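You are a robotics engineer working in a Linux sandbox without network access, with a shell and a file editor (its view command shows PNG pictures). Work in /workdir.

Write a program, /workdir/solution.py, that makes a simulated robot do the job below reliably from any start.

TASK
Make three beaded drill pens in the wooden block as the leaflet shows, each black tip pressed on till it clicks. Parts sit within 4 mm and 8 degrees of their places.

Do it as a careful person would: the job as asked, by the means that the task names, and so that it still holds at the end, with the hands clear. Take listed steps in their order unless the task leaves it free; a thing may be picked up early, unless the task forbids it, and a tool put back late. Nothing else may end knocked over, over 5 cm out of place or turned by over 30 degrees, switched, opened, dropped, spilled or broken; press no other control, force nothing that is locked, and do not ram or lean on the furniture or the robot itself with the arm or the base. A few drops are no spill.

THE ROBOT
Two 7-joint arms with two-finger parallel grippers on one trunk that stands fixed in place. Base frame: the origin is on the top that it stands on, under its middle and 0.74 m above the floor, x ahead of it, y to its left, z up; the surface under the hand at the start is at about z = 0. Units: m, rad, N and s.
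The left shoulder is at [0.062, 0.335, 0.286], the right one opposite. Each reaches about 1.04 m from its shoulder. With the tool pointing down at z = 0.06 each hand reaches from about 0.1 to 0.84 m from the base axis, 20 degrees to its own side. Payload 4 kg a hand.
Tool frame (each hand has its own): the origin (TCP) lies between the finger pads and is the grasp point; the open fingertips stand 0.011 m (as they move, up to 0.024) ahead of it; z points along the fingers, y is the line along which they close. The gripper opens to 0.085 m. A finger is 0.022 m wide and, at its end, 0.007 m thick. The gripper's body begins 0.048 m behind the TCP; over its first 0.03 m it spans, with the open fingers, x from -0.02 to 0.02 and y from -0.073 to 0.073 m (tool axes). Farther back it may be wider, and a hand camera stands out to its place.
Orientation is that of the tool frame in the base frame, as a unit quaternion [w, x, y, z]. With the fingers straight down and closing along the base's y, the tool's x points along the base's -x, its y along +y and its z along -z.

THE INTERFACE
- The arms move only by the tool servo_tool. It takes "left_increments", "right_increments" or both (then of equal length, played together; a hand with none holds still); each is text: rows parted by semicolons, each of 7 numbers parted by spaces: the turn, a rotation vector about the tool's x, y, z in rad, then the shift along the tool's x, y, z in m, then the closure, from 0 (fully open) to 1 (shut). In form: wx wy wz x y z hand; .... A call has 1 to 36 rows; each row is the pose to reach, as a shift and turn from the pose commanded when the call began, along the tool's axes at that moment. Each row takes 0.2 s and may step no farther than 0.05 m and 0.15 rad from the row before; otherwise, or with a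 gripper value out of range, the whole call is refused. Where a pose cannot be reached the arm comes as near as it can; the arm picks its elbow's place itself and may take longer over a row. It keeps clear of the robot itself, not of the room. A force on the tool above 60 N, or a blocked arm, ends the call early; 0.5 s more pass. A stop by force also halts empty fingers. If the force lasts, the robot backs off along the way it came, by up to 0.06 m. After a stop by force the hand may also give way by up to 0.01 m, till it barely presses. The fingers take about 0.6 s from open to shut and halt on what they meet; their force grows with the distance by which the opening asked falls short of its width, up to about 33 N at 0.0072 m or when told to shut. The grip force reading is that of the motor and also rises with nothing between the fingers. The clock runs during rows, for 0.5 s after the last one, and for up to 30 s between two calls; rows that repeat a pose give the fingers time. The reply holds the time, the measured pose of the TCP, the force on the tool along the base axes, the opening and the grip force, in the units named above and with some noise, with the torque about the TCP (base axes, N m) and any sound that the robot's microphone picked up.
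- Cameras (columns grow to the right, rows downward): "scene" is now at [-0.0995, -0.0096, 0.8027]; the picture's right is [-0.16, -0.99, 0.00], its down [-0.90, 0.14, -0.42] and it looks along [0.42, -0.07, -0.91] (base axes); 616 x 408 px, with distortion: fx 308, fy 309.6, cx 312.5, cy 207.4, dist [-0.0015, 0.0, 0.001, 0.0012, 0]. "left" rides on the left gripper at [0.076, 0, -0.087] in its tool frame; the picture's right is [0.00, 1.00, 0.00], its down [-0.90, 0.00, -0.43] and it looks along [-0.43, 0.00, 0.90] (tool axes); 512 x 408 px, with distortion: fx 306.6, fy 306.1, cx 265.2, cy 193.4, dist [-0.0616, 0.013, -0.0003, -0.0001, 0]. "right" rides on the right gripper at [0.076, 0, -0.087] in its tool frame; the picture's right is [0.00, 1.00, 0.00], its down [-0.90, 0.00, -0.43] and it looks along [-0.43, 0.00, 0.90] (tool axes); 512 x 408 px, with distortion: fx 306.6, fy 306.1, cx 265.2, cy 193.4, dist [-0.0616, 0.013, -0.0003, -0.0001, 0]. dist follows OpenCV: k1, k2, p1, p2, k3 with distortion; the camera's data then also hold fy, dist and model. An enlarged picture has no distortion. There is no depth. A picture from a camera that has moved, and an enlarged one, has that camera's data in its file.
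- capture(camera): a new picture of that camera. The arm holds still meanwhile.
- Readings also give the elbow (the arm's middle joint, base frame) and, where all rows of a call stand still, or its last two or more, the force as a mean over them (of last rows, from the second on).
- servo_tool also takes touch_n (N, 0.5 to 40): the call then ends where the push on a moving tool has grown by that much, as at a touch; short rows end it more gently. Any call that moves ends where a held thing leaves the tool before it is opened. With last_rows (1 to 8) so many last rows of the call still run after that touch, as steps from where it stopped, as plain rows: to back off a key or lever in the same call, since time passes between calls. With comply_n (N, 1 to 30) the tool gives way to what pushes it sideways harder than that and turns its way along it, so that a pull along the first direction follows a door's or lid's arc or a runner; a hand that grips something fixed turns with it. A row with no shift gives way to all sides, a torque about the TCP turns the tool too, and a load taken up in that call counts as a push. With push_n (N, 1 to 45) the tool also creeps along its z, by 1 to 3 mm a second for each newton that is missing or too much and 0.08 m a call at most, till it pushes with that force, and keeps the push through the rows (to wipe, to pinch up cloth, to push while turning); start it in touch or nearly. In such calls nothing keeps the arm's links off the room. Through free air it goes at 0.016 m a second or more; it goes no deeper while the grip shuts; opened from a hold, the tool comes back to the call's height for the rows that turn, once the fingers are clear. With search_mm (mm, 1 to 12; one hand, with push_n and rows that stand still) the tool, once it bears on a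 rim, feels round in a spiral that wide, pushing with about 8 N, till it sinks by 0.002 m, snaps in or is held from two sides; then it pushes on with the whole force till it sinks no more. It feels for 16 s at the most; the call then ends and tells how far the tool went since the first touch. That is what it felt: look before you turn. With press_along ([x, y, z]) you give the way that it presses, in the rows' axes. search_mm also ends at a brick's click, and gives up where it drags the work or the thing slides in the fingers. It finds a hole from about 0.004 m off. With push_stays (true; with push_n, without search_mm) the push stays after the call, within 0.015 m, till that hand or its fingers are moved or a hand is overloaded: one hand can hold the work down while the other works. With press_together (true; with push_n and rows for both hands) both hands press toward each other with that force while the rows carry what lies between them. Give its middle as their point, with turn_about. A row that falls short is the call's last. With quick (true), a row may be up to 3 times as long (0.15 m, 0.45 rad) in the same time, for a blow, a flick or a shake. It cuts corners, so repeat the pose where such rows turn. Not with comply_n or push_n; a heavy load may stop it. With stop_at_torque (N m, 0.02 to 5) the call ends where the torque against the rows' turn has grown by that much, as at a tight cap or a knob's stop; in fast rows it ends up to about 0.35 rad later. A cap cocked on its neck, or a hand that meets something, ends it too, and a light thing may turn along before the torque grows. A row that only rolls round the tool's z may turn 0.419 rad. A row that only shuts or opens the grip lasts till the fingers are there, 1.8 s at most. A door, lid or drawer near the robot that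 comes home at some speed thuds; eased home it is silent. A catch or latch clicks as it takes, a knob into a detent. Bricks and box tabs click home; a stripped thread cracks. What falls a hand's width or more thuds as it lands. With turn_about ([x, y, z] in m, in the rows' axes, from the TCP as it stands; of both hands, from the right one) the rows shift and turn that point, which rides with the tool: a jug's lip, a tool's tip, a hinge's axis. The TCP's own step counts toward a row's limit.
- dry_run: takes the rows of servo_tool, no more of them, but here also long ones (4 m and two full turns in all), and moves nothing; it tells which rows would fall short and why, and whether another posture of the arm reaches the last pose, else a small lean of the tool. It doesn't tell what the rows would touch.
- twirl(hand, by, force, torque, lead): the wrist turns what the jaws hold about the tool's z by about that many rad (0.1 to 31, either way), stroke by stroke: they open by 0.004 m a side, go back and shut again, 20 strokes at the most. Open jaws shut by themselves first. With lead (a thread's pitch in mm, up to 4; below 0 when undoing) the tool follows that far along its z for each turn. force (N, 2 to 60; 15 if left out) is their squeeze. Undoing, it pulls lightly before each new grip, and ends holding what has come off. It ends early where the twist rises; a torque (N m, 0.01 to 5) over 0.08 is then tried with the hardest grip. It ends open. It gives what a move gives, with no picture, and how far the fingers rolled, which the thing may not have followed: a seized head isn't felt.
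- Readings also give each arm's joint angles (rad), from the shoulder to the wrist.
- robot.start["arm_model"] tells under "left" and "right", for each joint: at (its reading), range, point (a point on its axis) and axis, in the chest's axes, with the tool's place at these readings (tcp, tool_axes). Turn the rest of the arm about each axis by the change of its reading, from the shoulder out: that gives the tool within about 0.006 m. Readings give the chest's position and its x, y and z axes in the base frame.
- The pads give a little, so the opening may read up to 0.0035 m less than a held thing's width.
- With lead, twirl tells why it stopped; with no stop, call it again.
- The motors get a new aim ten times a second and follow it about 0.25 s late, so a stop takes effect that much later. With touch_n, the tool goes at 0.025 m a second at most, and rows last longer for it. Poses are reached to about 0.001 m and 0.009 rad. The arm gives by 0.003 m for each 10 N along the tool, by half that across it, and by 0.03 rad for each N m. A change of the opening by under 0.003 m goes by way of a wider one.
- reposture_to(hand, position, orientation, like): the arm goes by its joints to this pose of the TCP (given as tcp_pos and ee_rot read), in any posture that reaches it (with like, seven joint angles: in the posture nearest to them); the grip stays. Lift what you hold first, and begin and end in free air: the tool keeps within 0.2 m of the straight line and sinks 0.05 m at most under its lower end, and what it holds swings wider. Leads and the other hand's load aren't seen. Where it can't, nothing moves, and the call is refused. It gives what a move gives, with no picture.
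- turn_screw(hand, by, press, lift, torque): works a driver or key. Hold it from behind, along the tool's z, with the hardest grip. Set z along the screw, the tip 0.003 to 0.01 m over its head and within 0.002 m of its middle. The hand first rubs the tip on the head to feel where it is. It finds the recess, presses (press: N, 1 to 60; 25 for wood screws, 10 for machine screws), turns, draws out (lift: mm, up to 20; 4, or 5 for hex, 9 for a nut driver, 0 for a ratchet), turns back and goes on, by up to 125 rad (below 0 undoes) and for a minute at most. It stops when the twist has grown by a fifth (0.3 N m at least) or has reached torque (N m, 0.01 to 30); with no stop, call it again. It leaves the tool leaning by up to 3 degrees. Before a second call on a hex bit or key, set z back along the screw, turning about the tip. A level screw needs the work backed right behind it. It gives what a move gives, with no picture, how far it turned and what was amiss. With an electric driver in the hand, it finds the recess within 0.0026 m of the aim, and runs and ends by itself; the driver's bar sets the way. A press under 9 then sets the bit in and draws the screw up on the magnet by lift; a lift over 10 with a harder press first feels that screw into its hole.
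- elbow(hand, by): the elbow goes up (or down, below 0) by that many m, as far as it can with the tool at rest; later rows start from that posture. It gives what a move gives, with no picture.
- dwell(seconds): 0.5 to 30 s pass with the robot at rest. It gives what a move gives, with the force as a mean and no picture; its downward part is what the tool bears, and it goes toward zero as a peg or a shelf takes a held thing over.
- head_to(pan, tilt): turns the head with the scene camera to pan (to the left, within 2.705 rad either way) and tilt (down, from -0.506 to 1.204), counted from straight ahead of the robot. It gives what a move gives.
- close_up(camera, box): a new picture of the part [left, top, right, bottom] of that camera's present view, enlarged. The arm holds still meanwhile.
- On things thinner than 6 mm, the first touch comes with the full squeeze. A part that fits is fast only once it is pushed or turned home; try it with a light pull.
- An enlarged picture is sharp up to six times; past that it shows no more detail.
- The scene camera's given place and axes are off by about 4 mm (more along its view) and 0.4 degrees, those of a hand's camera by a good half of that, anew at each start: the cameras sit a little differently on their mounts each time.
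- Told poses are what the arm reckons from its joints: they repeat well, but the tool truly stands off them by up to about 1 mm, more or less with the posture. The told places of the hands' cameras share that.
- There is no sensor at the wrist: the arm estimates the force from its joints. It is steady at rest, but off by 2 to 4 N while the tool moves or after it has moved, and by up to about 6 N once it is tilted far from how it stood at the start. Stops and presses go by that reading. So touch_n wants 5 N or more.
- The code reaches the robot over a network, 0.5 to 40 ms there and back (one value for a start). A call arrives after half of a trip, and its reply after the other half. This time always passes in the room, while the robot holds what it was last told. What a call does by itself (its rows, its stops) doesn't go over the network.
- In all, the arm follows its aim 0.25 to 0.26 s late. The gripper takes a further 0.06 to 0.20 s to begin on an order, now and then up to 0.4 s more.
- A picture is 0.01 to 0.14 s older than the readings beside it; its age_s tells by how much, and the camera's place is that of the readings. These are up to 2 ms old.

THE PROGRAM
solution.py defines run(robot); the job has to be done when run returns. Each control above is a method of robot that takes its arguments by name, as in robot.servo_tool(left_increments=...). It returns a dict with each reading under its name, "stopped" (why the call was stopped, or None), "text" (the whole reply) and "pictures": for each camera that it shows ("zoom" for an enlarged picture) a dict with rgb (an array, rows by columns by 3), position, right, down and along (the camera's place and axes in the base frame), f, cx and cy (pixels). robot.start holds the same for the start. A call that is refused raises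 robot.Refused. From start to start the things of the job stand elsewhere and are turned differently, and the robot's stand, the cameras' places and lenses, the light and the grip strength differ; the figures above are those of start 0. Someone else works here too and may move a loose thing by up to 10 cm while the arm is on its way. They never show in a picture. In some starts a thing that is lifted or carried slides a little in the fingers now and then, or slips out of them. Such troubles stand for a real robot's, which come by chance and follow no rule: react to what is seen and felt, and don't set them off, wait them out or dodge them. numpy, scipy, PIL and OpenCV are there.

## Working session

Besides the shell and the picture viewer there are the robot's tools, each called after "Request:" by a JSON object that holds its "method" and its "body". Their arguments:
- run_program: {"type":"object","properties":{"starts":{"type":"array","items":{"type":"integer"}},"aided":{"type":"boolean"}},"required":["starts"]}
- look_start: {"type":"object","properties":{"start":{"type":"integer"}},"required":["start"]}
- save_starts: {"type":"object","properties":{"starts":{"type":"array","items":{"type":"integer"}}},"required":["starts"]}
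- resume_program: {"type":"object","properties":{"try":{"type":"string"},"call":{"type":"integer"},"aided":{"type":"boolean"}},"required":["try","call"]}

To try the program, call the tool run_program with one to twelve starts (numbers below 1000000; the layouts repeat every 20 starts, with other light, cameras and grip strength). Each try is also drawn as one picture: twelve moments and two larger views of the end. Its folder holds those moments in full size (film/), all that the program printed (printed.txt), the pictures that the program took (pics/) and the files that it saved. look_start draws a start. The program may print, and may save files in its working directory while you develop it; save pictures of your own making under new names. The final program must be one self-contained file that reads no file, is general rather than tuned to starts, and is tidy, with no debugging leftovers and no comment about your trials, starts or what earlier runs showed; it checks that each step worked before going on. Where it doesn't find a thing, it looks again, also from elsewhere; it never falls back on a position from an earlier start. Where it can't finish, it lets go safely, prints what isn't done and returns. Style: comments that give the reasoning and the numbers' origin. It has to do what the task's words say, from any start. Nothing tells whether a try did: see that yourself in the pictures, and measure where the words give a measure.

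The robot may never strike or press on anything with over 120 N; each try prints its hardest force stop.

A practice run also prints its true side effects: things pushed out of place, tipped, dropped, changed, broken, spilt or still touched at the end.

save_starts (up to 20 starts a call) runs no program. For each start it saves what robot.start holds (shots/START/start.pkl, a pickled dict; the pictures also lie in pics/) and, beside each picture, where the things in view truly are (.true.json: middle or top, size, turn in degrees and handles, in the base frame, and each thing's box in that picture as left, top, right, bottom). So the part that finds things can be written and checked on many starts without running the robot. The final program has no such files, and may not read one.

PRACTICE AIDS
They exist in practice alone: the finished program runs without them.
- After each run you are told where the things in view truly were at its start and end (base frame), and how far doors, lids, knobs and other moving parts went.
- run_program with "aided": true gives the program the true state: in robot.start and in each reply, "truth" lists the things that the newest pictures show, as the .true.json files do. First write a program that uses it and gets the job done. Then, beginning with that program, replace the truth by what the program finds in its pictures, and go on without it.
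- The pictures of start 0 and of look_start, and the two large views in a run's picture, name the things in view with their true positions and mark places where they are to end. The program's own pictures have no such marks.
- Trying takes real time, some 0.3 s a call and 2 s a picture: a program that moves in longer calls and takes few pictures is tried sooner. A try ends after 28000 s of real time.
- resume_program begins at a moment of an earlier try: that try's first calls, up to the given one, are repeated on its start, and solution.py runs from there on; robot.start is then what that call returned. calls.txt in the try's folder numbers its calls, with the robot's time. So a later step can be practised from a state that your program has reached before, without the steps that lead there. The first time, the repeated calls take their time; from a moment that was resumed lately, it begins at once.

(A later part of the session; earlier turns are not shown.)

Request:
{"method": "run_program", "body": {"starts": [0], "aided": true}}

```text
start 0: the program ran to its end; ended at 0 s after 9 calls; force stops 0; side effects: none; picture: runs/003_start0/film.png
truly, at the start (base frame, m): silver pen barrel middle [0.286, 0.275, 0.034], turned 90.0 degrees; lilac pen grip middle [0.086, 0.166, 0.017], turned -54.0 degrees; red bead middle [0.453, -0.026, 0.017], turned -158.0 degrees; orange bead middle [0.401, -0.334, 0.016], turned 102.0 degrees; yellow bead middle [0.188, 0.011, 0.008], turned -10.0 degrees; silver pen barrel middle [0.286, 0.215, 0.034], turned 90.0 degrees; lilac pen grip middle [0.404, 0.202, 0.026], turned 116.0 degrees; green bead middle [0.374, -0.118, 0.017], turned -35.0 degrees; teal bead middle [0.234, -0.224, 0.016], turned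 14.0 degrees; blue bead middle [0.452, -0.1, 0.017], turned -24.0 degrees; silver pen barrel middle [0.286, 0.155, 0.034], turned 90.0 degrees; lilac pen grip middle [0.421, 0.355, 0.026], turned 168.0 degrees; purple bead middle [0.143, -0.265, 0.008], turned -125.0 degrees; pink bead middle [0.402, 0.042, 0.016], turned -179.0 degrees; white bead middle [0.424, 0.076, 0.017], turned 164.0 degrees; black placer tip middle [0.379, -0.253, 0.021], turned -96.0 degrees
truly, at the end (base frame, m): silver pen barrel middle [0.286, 0.275, 0.034], turned 90.0 degrees; lilac pen grip middle [0.086, 0.166, 0.017], turned -54.0 degrees; red bead middle [0.453, -0.026, 0.017], turned -158.0 degrees; orange bead middle [0.401, -0.334, 0.016], turned 102.0 degrees; yellow bead middle [0.188, 0.011, 0.008], turned -10.0 degrees; silver pen barrel middle [0.286, 0.215, 0.034], turned 90.0 degrees; lilac pen grip middle [0.404, 0.202, 0.026], turned 116.0 degrees; green bead middle [0.374, -0.118, 0.017], turned -35.0 degrees; teal bead middle [0.234, -0.224, 0.016], turned 14.0 degrees; blue bead middle [0.452, -0.1, 0.017], turned -24.0 degrees; silver pen barrel middle [0.286, 0.155, 0.034], turned 90.0 degrees; lilac pen grip middle [0.421, 0.355, 0.026], turned 168.0 degrees; purple bead middle [0.143, -0.265, 0.008], turned -125.0 degrees; pink bead middle [0.402, 0.042, 0.016], turned -179.0 degrees; white bead middle [0.424, 0.076, 0.017], turned 164.0 degrees; black placer tip middle [0.379, -0.253, 0.021], turned -96.0 degrees
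411, 616, 3)}
3.42 times; it has an f, cx and cy of its own
1 {'position': array([-0.0995, -0.0095,  0.8027]), 'right': array([-0.1567, -0.9876,  0.    ]), 'down': array([-0.895,  0.142, -0.423]), 'along': array([ 0.4177, -0.0663, -0.9062]), 'f': 2247.5, 'cx': 985.5, 'cy': 1183.9, 'age_s': 0.016, 'rgb': (411, 616, 3)}
7.30 times; it has an f, cx and cy of its own
2 {'position': array([-0.0995, -0.0095,  0.8027]), 'right': array([-0.1567, -0.9876,  0.    ]), 'down': array([-0.895,  0.142, -0.423]), 'along': array([ 0.4177, -0.0663, -0.9062]), 'f': 2251.8, 'cx': 422.4, 'cy': 1235.9, 'age_s': 0.023, 'rgb': (411, 616, 3)}
7.31 times; it has an f, cx and cy of its own
3 {'position': array([-0.0995, -0.0095,  0.8027]), 'right': array([-0.1567, -0.9876,  0.    ]), 'down': array([-0.895,  0.142, -0.423]), 'along': array([ 0.4177, -0.0663, -0.9062]), 'f': 2247.5, 'cx': 897.0, 'cy': 943.2, 'age_s': 0.04, 'rgb': (411, 616, 3)}
7.30 times; it has an f, cx and cy of its own
4 {'position': array([-0.0995, -0.0095,  0.8027]), 'right': array([-0.1567, -0.9876,  0.    ]), 'down': array([-0.895,  0.142, -0.423]), 'along': array([ 0.4177, -0.0663, -0.9062]), 'f': 2256.3, 'cx': 422.0, 'cy': 857.9, 'age_s': 0.046, 'rgb': (411, 616, 3)}
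7.33 times; it has an f, cx and cy of its own
5 {'position': array([-0.0995, -0.0095,  0.8027]), 'right': array([-0.1567, -0.9876,  0.    ]), 'down': array([-0.895,  0.142, -0.423]), 'along': array([ 0.4177, -0.0663, -0.9062]), 'f': 2106.4, 'cx': 462.3, 'cy': 272.8, 'age_s': 0.02, 'rgb': (411, 616, 3)}
6.84 times; it has an f, cx and cy of its own
6 {'position': array([-0.0995, -0.0095,  0.8027]), 'right': array([-0.1567, -0.9876,  0.    ]), 'down': array([-0.895,  0.142, -0.423]), 'along': array([ 0.4177, -0.0663, -0.9062]), 'f': 2117.0, 'cx': 996.2, 'cy': 153.7, 'age_s': 0.037, 'rgb': (411, 616, 3)}
6.87 times; it has an f, cx and cy of its own
7 {'position': array([-0.0995, -0.0095,  0.8027]), 'right': array([-0.1567, -0.9876,  0.    ]), 'down': array([-0.895,  0.142, -0.423]), 'along': array([ 0.4177, -0.0663, -0.9062]), 'f': 1409.4, 'cx': 961.4, 'cy': 193.8, 'age_s': 0.044, 'rgb': (411, 616, 3)}
4.58 times; it has an f, cx and cy of its own
8 {'position': array([-0.0995, -0.0095,  0.8027]), 'right': array([-0.1567, -0.9876,  0.    ]), 'down': array([-0.895,  0.142, -0.423]), 'along': array([ 0.4177, -0.0663, -0.9062]), 'f': 1412.0, 'cx': -24.1, 'cy': 330.2, 'age_s': 0.017, 'rgb': (411, 616, 3)}
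4.58 times; it has an f, cx and cy of its own
```

View /tmp/m0.png

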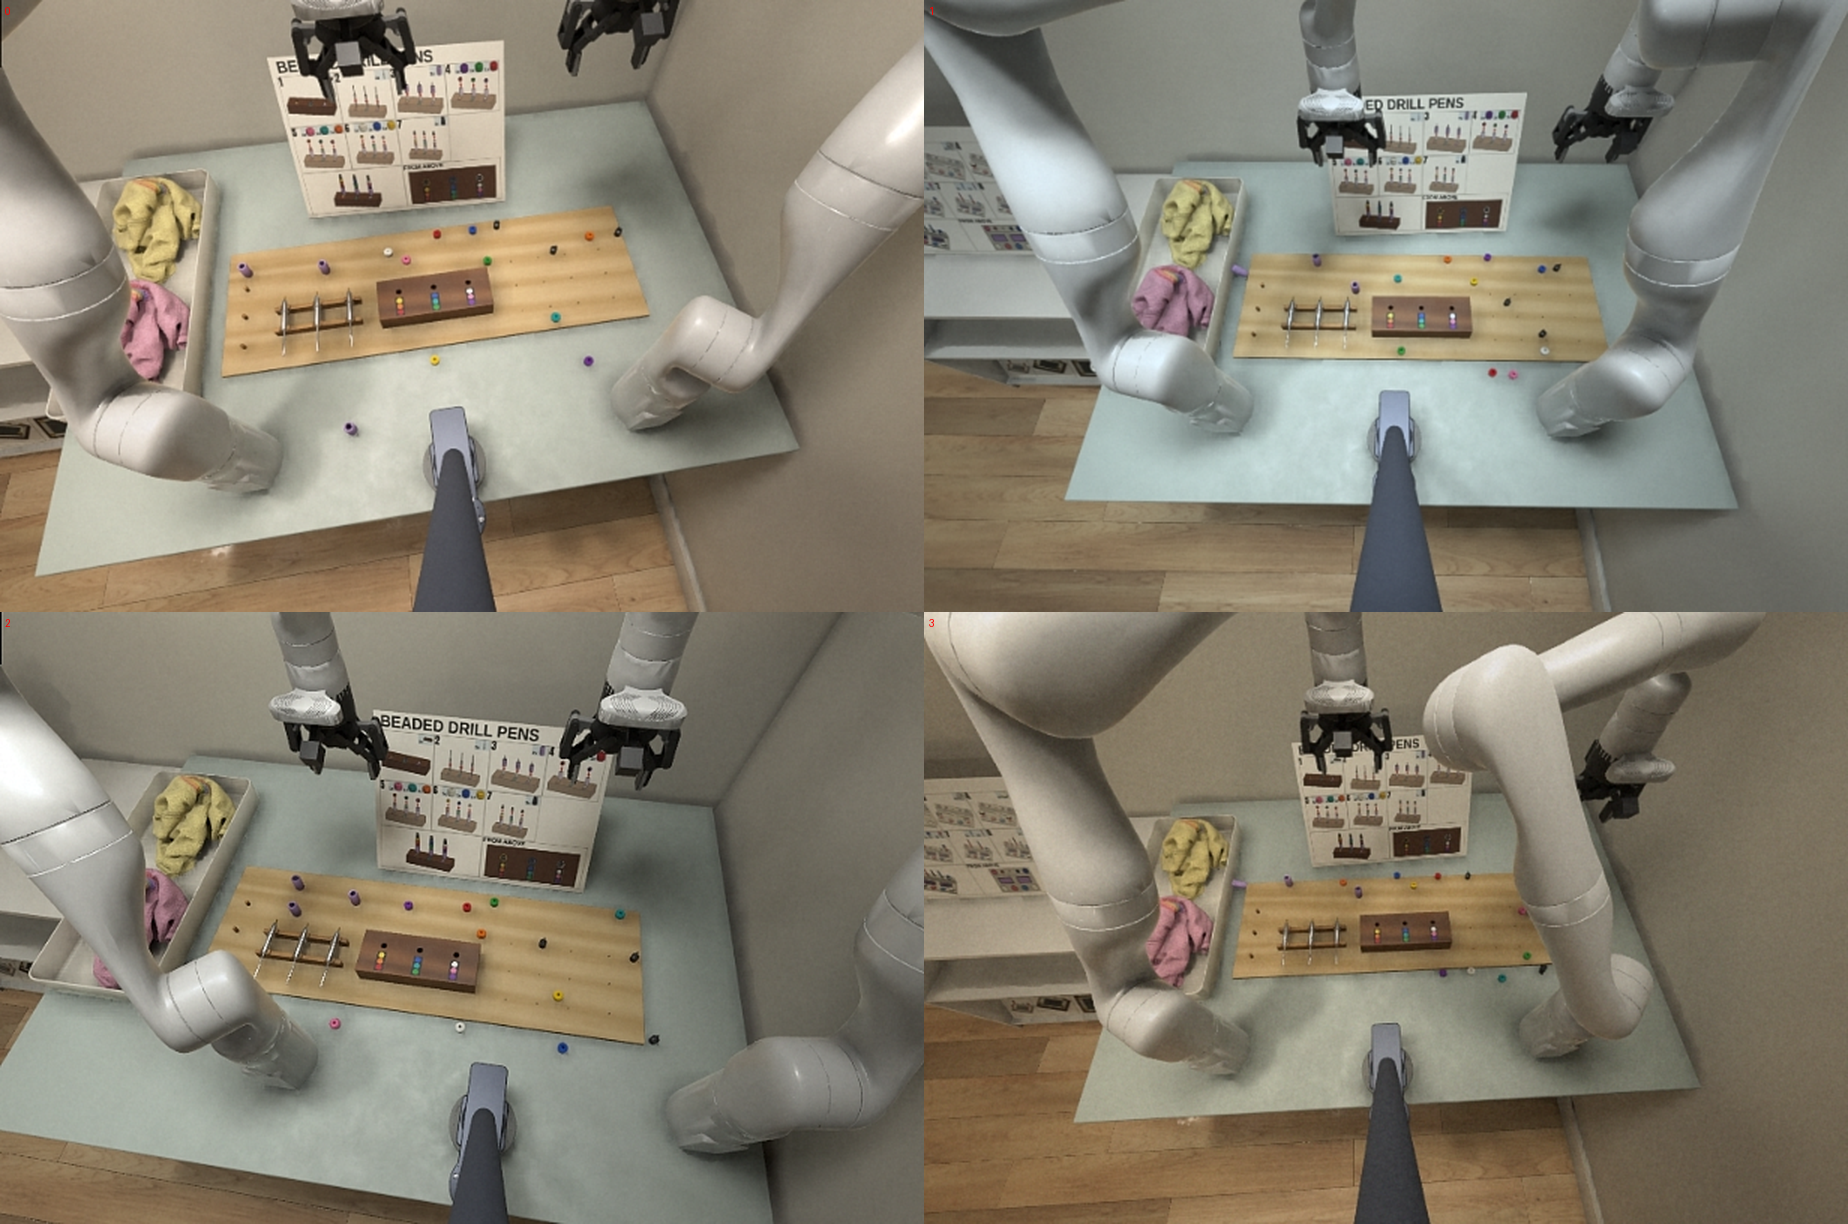

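```bash
cd /workdir && ls runs/003_start0 runs/003_start0/pics; python3 -c "
from PIL import Image
import glob
f=sorted(glob.glob('runs/003_start0/pics/*zoom*.png'))
print(f)
W=Image.new('RGB',(616*3,411*3))
for i,x in enumerate(f):
    W.paste(Image.open(x),((i%3)*616,(i//3)*411))
W.save('/tmp/a.png')
"
```

```text
runs/003_start0:
calls.txt
film
film.png
pics
printed.txt
solution.py

runs/003_start0/pics:
000_left.json
000_left.png
000_right.json
000_right.png
000_scene.json
000_scene.png
001_zoom.json
001_zoom.png
002_zoom.json
002_zoom.png
003_zoom.json
003_zoom.png
004_zoom.json
004_zoom.png
005_zoom.json
005_zoom.png
006_zoom.json
006_zoom.png
007_zoom.json
007_zoom.png
008_zoom.json
008_zoom.png
009_zoom.json
009_zoom.png
['runs/003_start0/pics/001_zoom.png', 'runs/003_start0/pics/002_zoom.png', 'runs/003_start0/pics/003_zoom.png', 'runs/003_start0/pics/004_zoom.png', 'runs/003_start0/pics/005_zoom.png', 'runs/003_start0/pics/006_zoom.png', 'runs/003_start0/pics/007_zoom.png', 'runs/003_start0/pics/008_zoom.png', 'runs/003_start0/pics/009_zoom.png']
```

View /tmp/a.png

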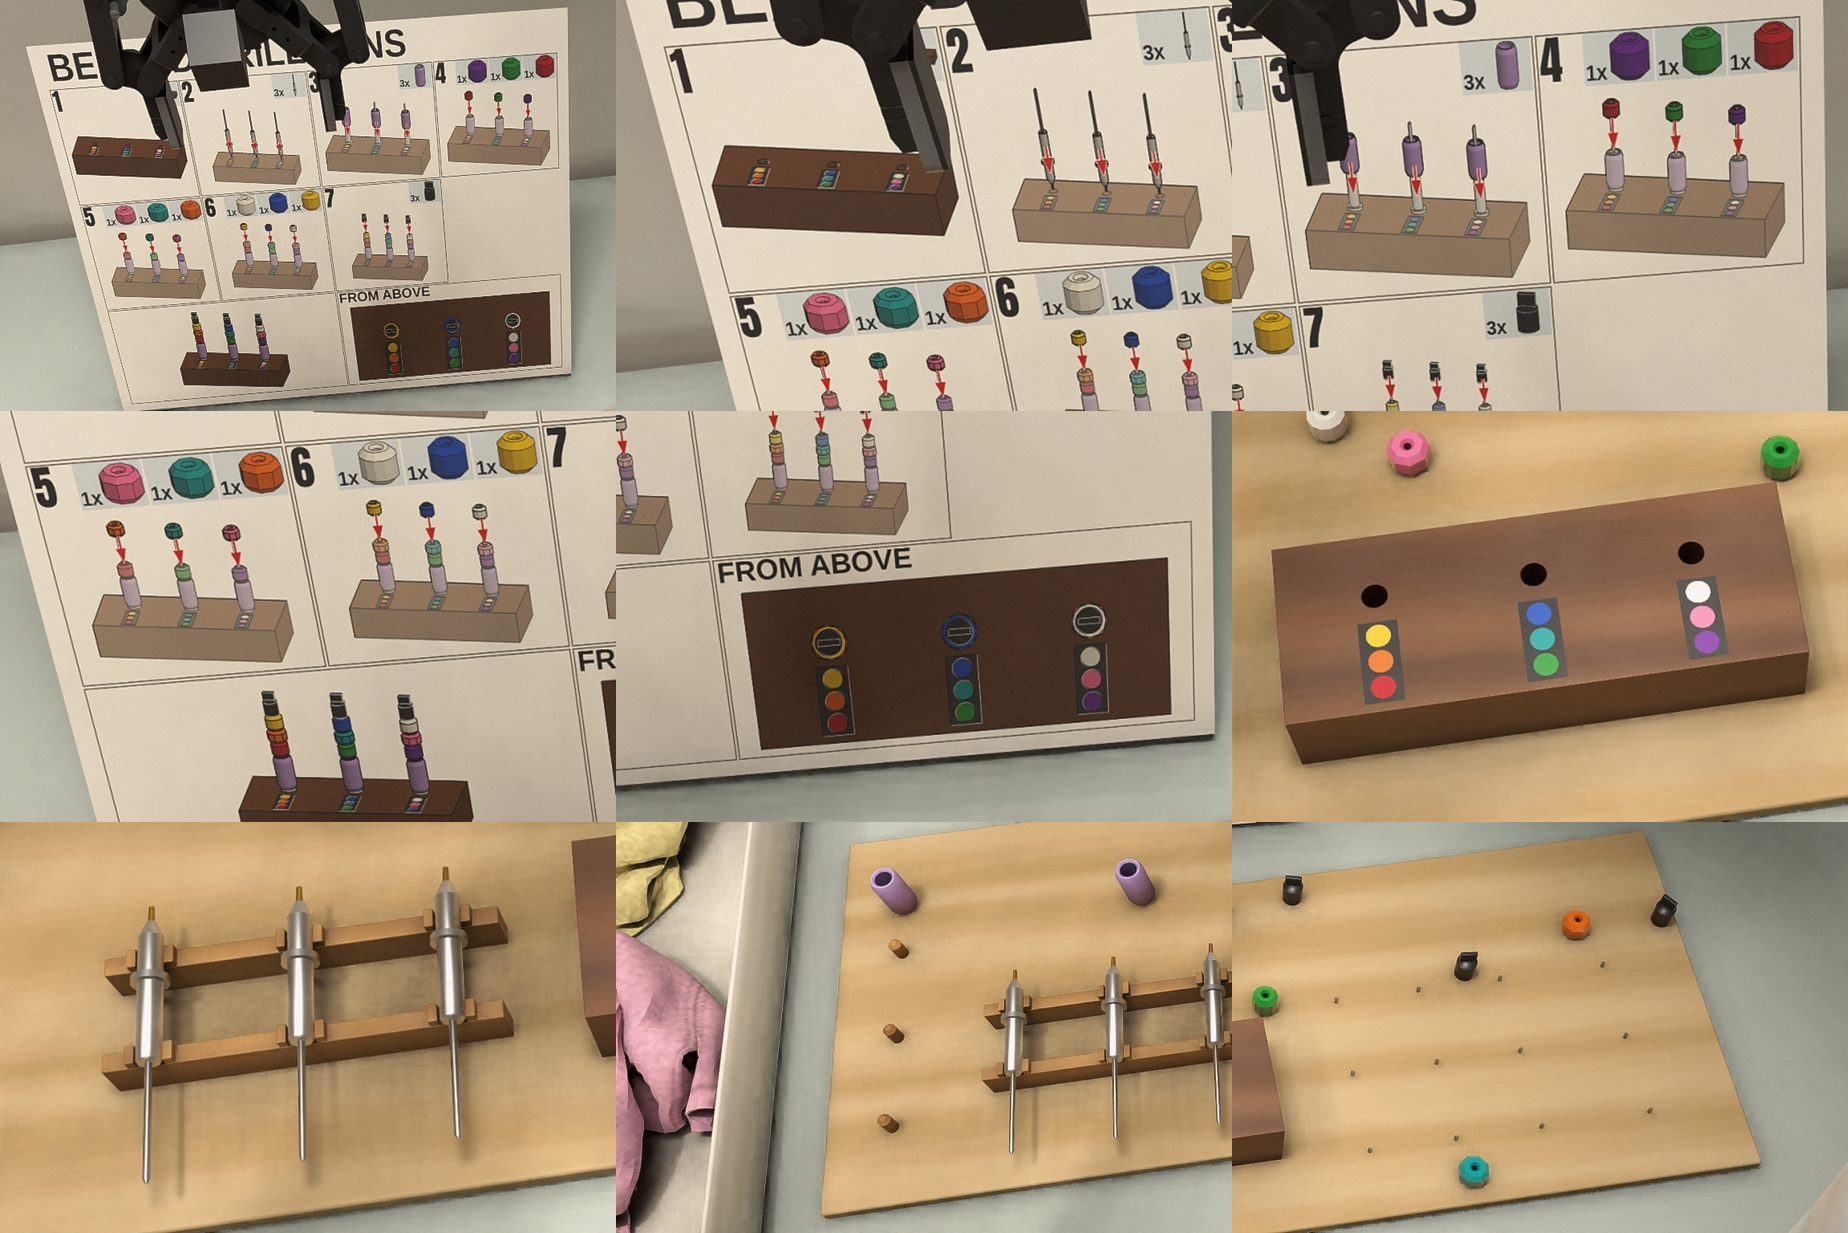

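```bash
cd /workdir && python3 -c "
import json,pickle
for s in range(20):
    d=json.load(open(f'shots/{s}/pics/000_scene.true.json'))
    st=pickle.load(open(f'shots/{s}/start.pkl','rb'))
    print('START',s,len(d['things']),'L',st['left_tcp_pos'],'R',st['right_tcp_pos'],'cam',st['pictures']['scene']['position'].round(3), st['pictures']['scene']['f'], st['head pan, tilt'])
    print('   ','; '.join(f\"{t['name'].split()[0][:4]} {t['centre'][0]*1000:.0f},{t['centre'][1]*1000:.0f},{t['centre'][2]*1000:.0f}\"+(f\" T{t['tilt']} Y{t['yaw']:.0f}\" if t['tilt'] not in (0,) else '') for t in d['things']))
"; head -c 1500 runs/003_start0/printed.txt; cat runs/003_start0/calls.txt
```

```text
START 0 16 L [0.4564, 0.0487, 0.3698] R [0.4605, -0.2896, 0.3663] cam [-0.1   -0.01   0.803] 308.0 [-0.157, 1.134]
    silv 286,275,34 T90 Y90; lila 86,166,17; red 453,-26,17; oran 401,-334,16; yell 188,11,8; silv 286,215,34 T90 Y90; lila 404,202,26; gree 374,-118,17; teal 234,-224,16; blue 452,-100,17; silv 286,155,34 T90 Y90; lila 421,355,26; purp 143,-265,8; pink 402,42,16; whit 424,76,17; blac 379,-253,21
START 1 16 L [0.4504, 0.0921, 0.2769] R [0.4728, -0.3463, 0.269] cam [-0.098  0.     0.803] 263.4 [0.002, 1.129]
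    silv 236,225,34 T90 Y90; lila 324,90,26; red 138,-203,8; oran 408,-122,16; yell 348,-179,17; silv 236,165,34 T90 Y90; lila 396,184,26; gree 180,-13,17; teal 355,-5,16; blue 383,-339,17; silv 236,105,34 T90 Y90; lila 371,363,17 T48 Y164; purp 414,-216,17; pink 135,-245,7 T180 Y-2; whit 183,-314,17; blac 387,-374,21
START 2 16 L [0.4624, 0.2848, 0.2636] R [0.4455, -0.1159, 0.3151] cam [-0.094  0.009  0.807] 316.9 [0.136, 1.063]
    silv 236,425,34 T90 Y90; lila 387,416,26; red 383,78,17; oran 330,43,16; yell 227,-105,17; silv 236,365,34 T90 Y90; lila 368,296,26; gree 402,27,17; teal 409,-215,16; blue 140,-118,8; silv 236,305,34 T90 Y90; lila 328,403,26; purp 371,191,17; pink 127,271,7; whit 150,57,8; blac 175,-270,12
START 3 16 L [0.4578, 0.0428, 0.37] R [0.3901, -0.3782, 0.2988] cam [-0.095 -0.003  0.806] 247.0 [-0.045, 1.079]
    silv 286,225,34 T90 Y90; lila 468,362,14 T60 Y131; red 467,-152,17; oran 460,94,16; yell 441,-87,17; silv 286,165,34 T90 Y90; lila 421,54,26; gree 234,-335,17; teal 186,-270,7; blue 474,-46,17; silv 286,105,34 T90 Y90; lila 463,233,26; purp 203,-136,8 T90 Y94; pink 354,-350,16; whit 205,-201,8; blac 437,-421,21
START 4 16 L [0.439, 0.1353, 0.2979] R [0.4863, -0.2434, 0.3069] cam [-0.095  0.014  0.807] 311.8 [0.218, 1.059]
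    silv 286,375,34 T90 Y90; lila 164,249,17; red 386,-241,17; oran 470,244,16; yell 293,-244,17; silv 286,315,34 T90 Y90; lila 474,287,26; gree 448,-318,8; teal 354,-319,7; blue 461,-26,17; silv 286,255,34 T90 Y90; lila 407,414,26; purp 192,-137,8 T90 Y90; pink 459,-160,16; whit 410,64,17; blac 347,-136,21
START 5 16 L [0.4568, 0.0545, 0.3692] R [0.447, -0.3092, 0.3219] cam [-0.1   -0.01   0.802] 316.3 [-0.173, 1.136]
    silv 286,275,34 T90 Y90; lila 383,331,26; red 227,-340,17; oran 305,-288,16; yell 361,-282,17; silv 286,215,34 T90 Y90; lila 384,148,26; gree 206,-28,8; teal 207,-234,9 T58 Y-133; blue 213,-420,8 T90 Y-12; silv 286,155,34 T90 Y90; lila 452,198,26; purp 442,46,17; pink 440,-146,16; whit 471,-216,17; blac 154,23,12
START 6 16 L [0.4609, 0.2877, 0.3635] R [0.456, -0.0592, 0.2653] cam [-0.103  0.015  0.801] 251.3 [0.264, 1.159]
    silv 236,425,34 T90 Y90; lila 397,372,26; red 258,-265,8; oran 230,-45,16; yell 108,134,8; silv 236,365,34 T90 Y90; lila 386,315,26; gree 386,-235,17; teal 398,-57,16; blue 153,-70,8; silv 236,305,34 T90 Y90; purp 270,-114,17; pink 355,246,16; whit 360,187,17; blac 408,-133,21; blac 85,-235,12
START 7 16 L [0.3999, 0.2267, 0.3186] R [0.3712, -0.0592, 0.3384] cam [-0.101  0.001  0.801] 297.1 [0.012, 1.162]
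    silv 287,324,34 T90 Y90; lila 205,413,17; red 369,-350,17; oran 224,-132,16; yell 177,-36,8; silv 287,264,34 T90 Y90; lila 473,384,26; gree 230,-64,17; teal 106,153,7; blue 34,-159,8; silv 287,204,34 T90 Y90; lila 244,360,26; purp 470,-47,17; pink 102,-81,7; whit 188,-83,8; blac 231,-26,21
START 8 16 L [0.3616, 0.1025, 0.3606] R [0.4771, -0.2605, 0.2838] cam [-0.098  0.01   0.804] 249.7 [0.159, 1.115]
    silv 286,275,34 T90 Y90; lila 222,377,26; red 470,-125,17; oran 218,-254,16; yell 406,-65,17; silv 286,215,34 T90 Y90; lila 233,339,26; gree 465,-323,17; teal 439,-211,16; blue 335,-158,17; silv 286,155,34 T90 Y90; lila 495,110,8 T90 Y102; purp 364,-311,17; pink 150,-227,7; whit 404,-5,17; blac 216,-86,21
START 9 16 L [0.5432, 0.0229, 0.3121] R [0.4332, -0.3285, 0.2969] cam [-0.09   0.01   0.812] 274.0 [0.143, 0.995]
    silv 286,275,34 T90 Y90; lila 80,88,17; red 403,-85,17; oran 417,-198,16; yell 455,-258,17; silv 286,215,34 T90 Y90; lila 336,412,16 T52 Y119; gree 448,-6,17; teal 505,-70,7 T180 Y-28; blue 267,-264,17; silv 286,155,34 T90 Y90; lila 135,156,17; purp 295,-377,17; pink 186,-83,7 T180 Y161; whit 489,-25,8; blac 413,-363,21
START 10 16 L [0.4564, -0.0522, 0.3695] R [0.4347, -0.4522, 0.2977] cam [-0.094 -0.009  0.807] 270.4 [-0.138, 1.061]
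    silv 286,275,34 T90 Y90; lila 474,405,17; red 276,-415,8; oran 381,131,16; yell 338,-378,17; silv 286,215,34 T90 Y90; lila 219,84,26; gree 179,-245,8; teal 237,-295,16; blue 168,-101,8; silv 286,155,34 T90 Y90; lila 447,323,26; purp 217,-52,17; pink 365,-308,16; whit 388,-43,17; blac 449,-350,21
START 11 16 L [0.4305, 0.1608, 0.27] R [0.4377, -0.1408, 0.3368] cam [-0.1    0.016  0.803] 246.1 [0.253, 1.129]
    silv 286,325,34 T90 Y90; lila 95,118,17; red 455,-144,17; oran 407,-343,16; yell 370,60,17; silv 286,265,34 T90 Y90; lila 390,129,26; gree 414,-10,17; teal 227,1,16; blue 398,-99,17; silv 286,205,34 T90 Y90; lila 243,367,26; purp 468,-28,17; pink 313,-335,16; whit 366,-134,17; blac 330,-111,21
START 12 16 L [0.4177, 0.1928, 0.3322] R [0.4061, -0.2141, 0.322] cam [-0.094  0.028  0.813] 306.1 [0.4, 0.976]
    silv 286,425,34 T90 Y90; lila 294,455,26; red 127,175,8; oran 168,290,7; yell 186,-100,8; silv 286,365,34 T90 Y90; lila 402,529,26; gree 423,84,17; teal 200,-23,9 T90 Y-97; blue 391,49,17; silv 286,305,34 T90 Y90; lila 459,562,14 T68 Y-17; purp 371,-231,17; pink 427,-81,16; whit 163,233,8; blac 317,-24,21
START 13 16 L [0.4345, 0.1506, 0.3571] R [0.3992, -0.228, 0.3279] cam [-0.1    0.01   0.803] 278.8 [0.157, 1.134]
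    silv 286,375,34 T90 Y90; red 485,32,8; oran 253,-203,16; yell 380,-119,17; silv 286,315,34 T90 Y90; lila 421,513,17 T46 Y121; gree 424,-293,17; teal 447,-99,16; blue 175,52,8 T90 Y-50; silv 286,255,34 T90 Y90; lila 236,169,26; purp 182,-350,8; pink 224,128,16; whit 139,63,8; blac 162,-32,12; blac 416,-41,21
START 14 16 L [0.425, 0.3388, 0.3637] R [0.3732, -0.045, 0.3154] cam [-0.098  0.013  0.805] 239.4 [0.204, 1.103]
    silv 287,374,34 T90 Y90; lila 406,307,26; red 461,-180,17; oran 408,96,16; yell 201,-139,8; silv 287,314,34 T90 Y90; lila 351,488,26; gree 469,-16,17; teal 235,94,16; blue 422,-293,17; silv 287,254,34 T90 Y90; lila 369,139,26; purp 370,75,17; pink 322,-378,7; whit 323,-193,17; blac 431,-47,21
START 15 16 L [0.4206, 0.1845, 0.3521] R [0.4411, -0.1296, 0.3325] cam [-0.109  0.024  0.799] 267.9 [0.431, 1.201]
    silv 237,424,34 T90 Y90; lila 402,495,26; red 211,-245,17; oran 274,-36,16; yell 327,181,17; silv 237,364,34 T90 Y90; gree 183,87,17; teal 378,-304,7; blue 320,-174,17; silv 237,304,34 T90 Y90; lila 419,290,26; purp 331,-307,8; pink 131,268,7 T180 Y-179; whit 351,47,17; blac 188,-88,21; blac 396,-90,21
START 16 16 L [0.4389, 0.1366, 0.2811] R [0.4831, -0.2472, 0.277] cam [-0.099 -0.002  0.802] 237.0 [-0.026, 1.143]
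    silv 286,275,34 T90 Y90; lila 396,307,26; oran 267,-364,16; yell 435,-46,17; silv 286,215,34 T90 Y90; lila 72,198,17; gree 306,-416,8; teal 459,-180,16; silv 286,155,34 T90 Y90; lila 217,77,26; purp 404,-84,17; pink 424,68,16; whit 207,-270,8; blac 406,-354,21; blac 396,-239,21; bead 627,-17,133
START 17 16 L [0.4597, -0.0138, 0.37] R [0.4248, -0.4613, 0.2646] cam [-0.1   -0.     0.802] 258.7 [-0.005, 1.152]
    silv 286,275,34 T90 Y90; lila 396,412,14 T69 Y-14; red 445,-271,17; oran 201,58,7; yell 360,-475,8; silv 286,215,34 T90 Y90; lila 69,232,17; gree 432,-351,17; teal 165,-301,7; blue 359,-433,8; silv 286,155,34 T90 Y90; lila 241,326,26; purp 398,-216,17; pink 290,-420,7; whit 340,-377,17; blac 134,-237,12
START 18 16 L [0.4155, 0.1972, 0.2699] R [0.4223, -0.1833, 0.3388] cam [-0.105  0.014  0.799] 267.0 [0.248, 1.201]
    silv 237,374,34 T90 Y90; lila 329,411,26; red 348,-281,17; oran 301,-138,16; yell 252,-199,17; silv 237,314,34 T90 Y90; lila 152,232,17; gree 386,-148,17; teal 123,-56,7; blue 177,-319,8; silv 237,254,34 T90 Y90; lila 346,349,26; purp 363,-26,17; pink 150,139,7; whit 245,-339,8 T180 Y106; blac 375,-379,12
START 19 16 L [0.4651, 0.4418, 0.2886] R [0.4503, -0.0908, 0.288] cam [-0.097  0.009  0.805] 283.9 [0.148, 1.096]
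    silv 286,375,34 T90 Y90; lila 147,138,17; red 516,87,9 T135 Y-114; oran 159,-214,7; yell 388,180,17; silv 286,315,34 T90 Y90; lila 375,305,26; gree 332,-140,17; teal 189,194,7 T180 Y-108; blue 200,13,8; silv 286,255,34 T90 Y90; lila 202,463,17; purp 233,-334,8; pink 167,231,7; whit 422,-264,17; blac 155,-257,12
[{'name': 'silver pen barrel', 'centre': [0.286, 0.275, 0.034], 'size': [0.015, 0.015, 0.121], 'yaw': 90.0, 'tilt': 90, 'foot_top_z': [0.025, 0.042]}, {'name': 'lilac pen grip', 'centre': [0.086, 0.166, 0.017], 'size': [0.018, 0.018, 0.034], 'yaw': -54.0, 'tilt': 0, 'foot_top_z': [0.0, 0.034]}, {'name': 'red bead', 'centre': [0.453, -0.026, 0.017], 'size': [0.017, 0.017, 0.015], 'yaw': -158.0, 'tilt': 0, 'foot_top_z': [0.009, 0.024]}, {'name': 'orange bead', 'centre': [0.401, -0.334, 0.016], 'size': [0.019, 0.019, 0.013], 'yaw': 102.0, 'tilt': 0, 'foot_top_z': [0.009, 0.022]}, {'name': 'yellow bead', 'centre': [0.188, 0.011, 0.008], 'size': [0.017, 0.017, 0.015], 'yaw': -10.0, 'tilt': 0, 'foot_top_z': [0.0, 0.015]}, {'name': 'silver pen barrel', 'centre': [0.286, 0.215, 0.034], 'size': [0.015, 0.015, 0.121], 'yaw': 90.0, 'tilt': 90, 'foot_top_z': [0.025, 0.042]}, {'name': 'lilac pen grip', 'centre': [0.404, 0.202, 0.026], 'size': [0.018, 0.018, 0.034], 'yaw': 116.0, 'tilt': 0, 'foot_top_z': [0.009, 0.043]}, {'name': 'green bead', 'centre': [0.374, -0.118, 0.017], 'size': [0.017, 0.017, 0.015], 'yaw': -35.0, 'tilt': 0, 'foot_top_z': [0.009, 0.024]}, {'name': 'teal bead', 'centre': [0.234, -0.224, 0.016], 'size': [0.019, 0.019, 0.013], 'yaw': 14.0, 'tilt': 0, 'foot_top_z': [0.009, 0.022]}, {'name': 'blue bead', 'centre': [0.452, -0.1, 0.017], 'size': [0.017, 0.017, 0.015], 'yaw': -24.0, 'tilt': 0, 'foot_top_z': [0.009, 0.024]}, {'name': 'silver pen barrel', 'centre':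 [0.286, 0.1 0.1 s close_up
2 0.1 s close_up
3 0.1 s close_up
4 0.2 s close_up
5 0.2 s close_up
6 0.3 s close_up
7 0.3 s close_up
8 0.4 s close_up
9 0.4 s close_up
```

View /workdir/runs/003_start0/film.png

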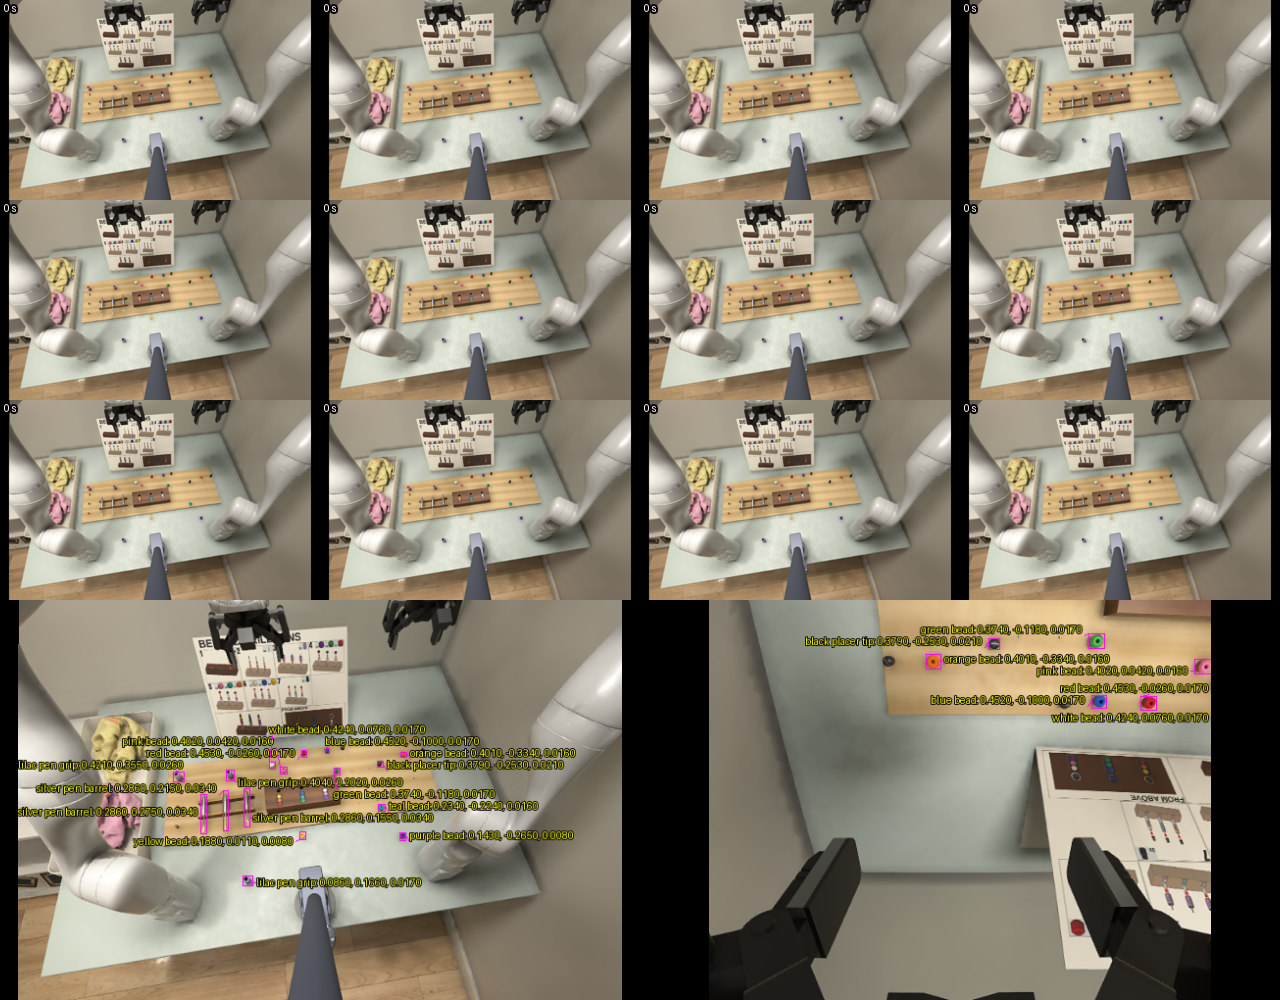

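```bash
cd /workdir && python3 -c "
from PIL import Image, ImageDraw
for k in (4,12):
    W=Image.new('RGB',(616*3,408*3))
    for i in range(8):
        im=Image.open(f'shots/{k+i}/pics/000_scene.png')
        ImageDraw.Draw(im).text((5,5),str(k+i),fill=(255,0,0))
        W.paste(im,((i%3)*616,(i//3)*408))
    W.save(f'/tmp/m{k}.png')
"
```

```text
(no output)
```

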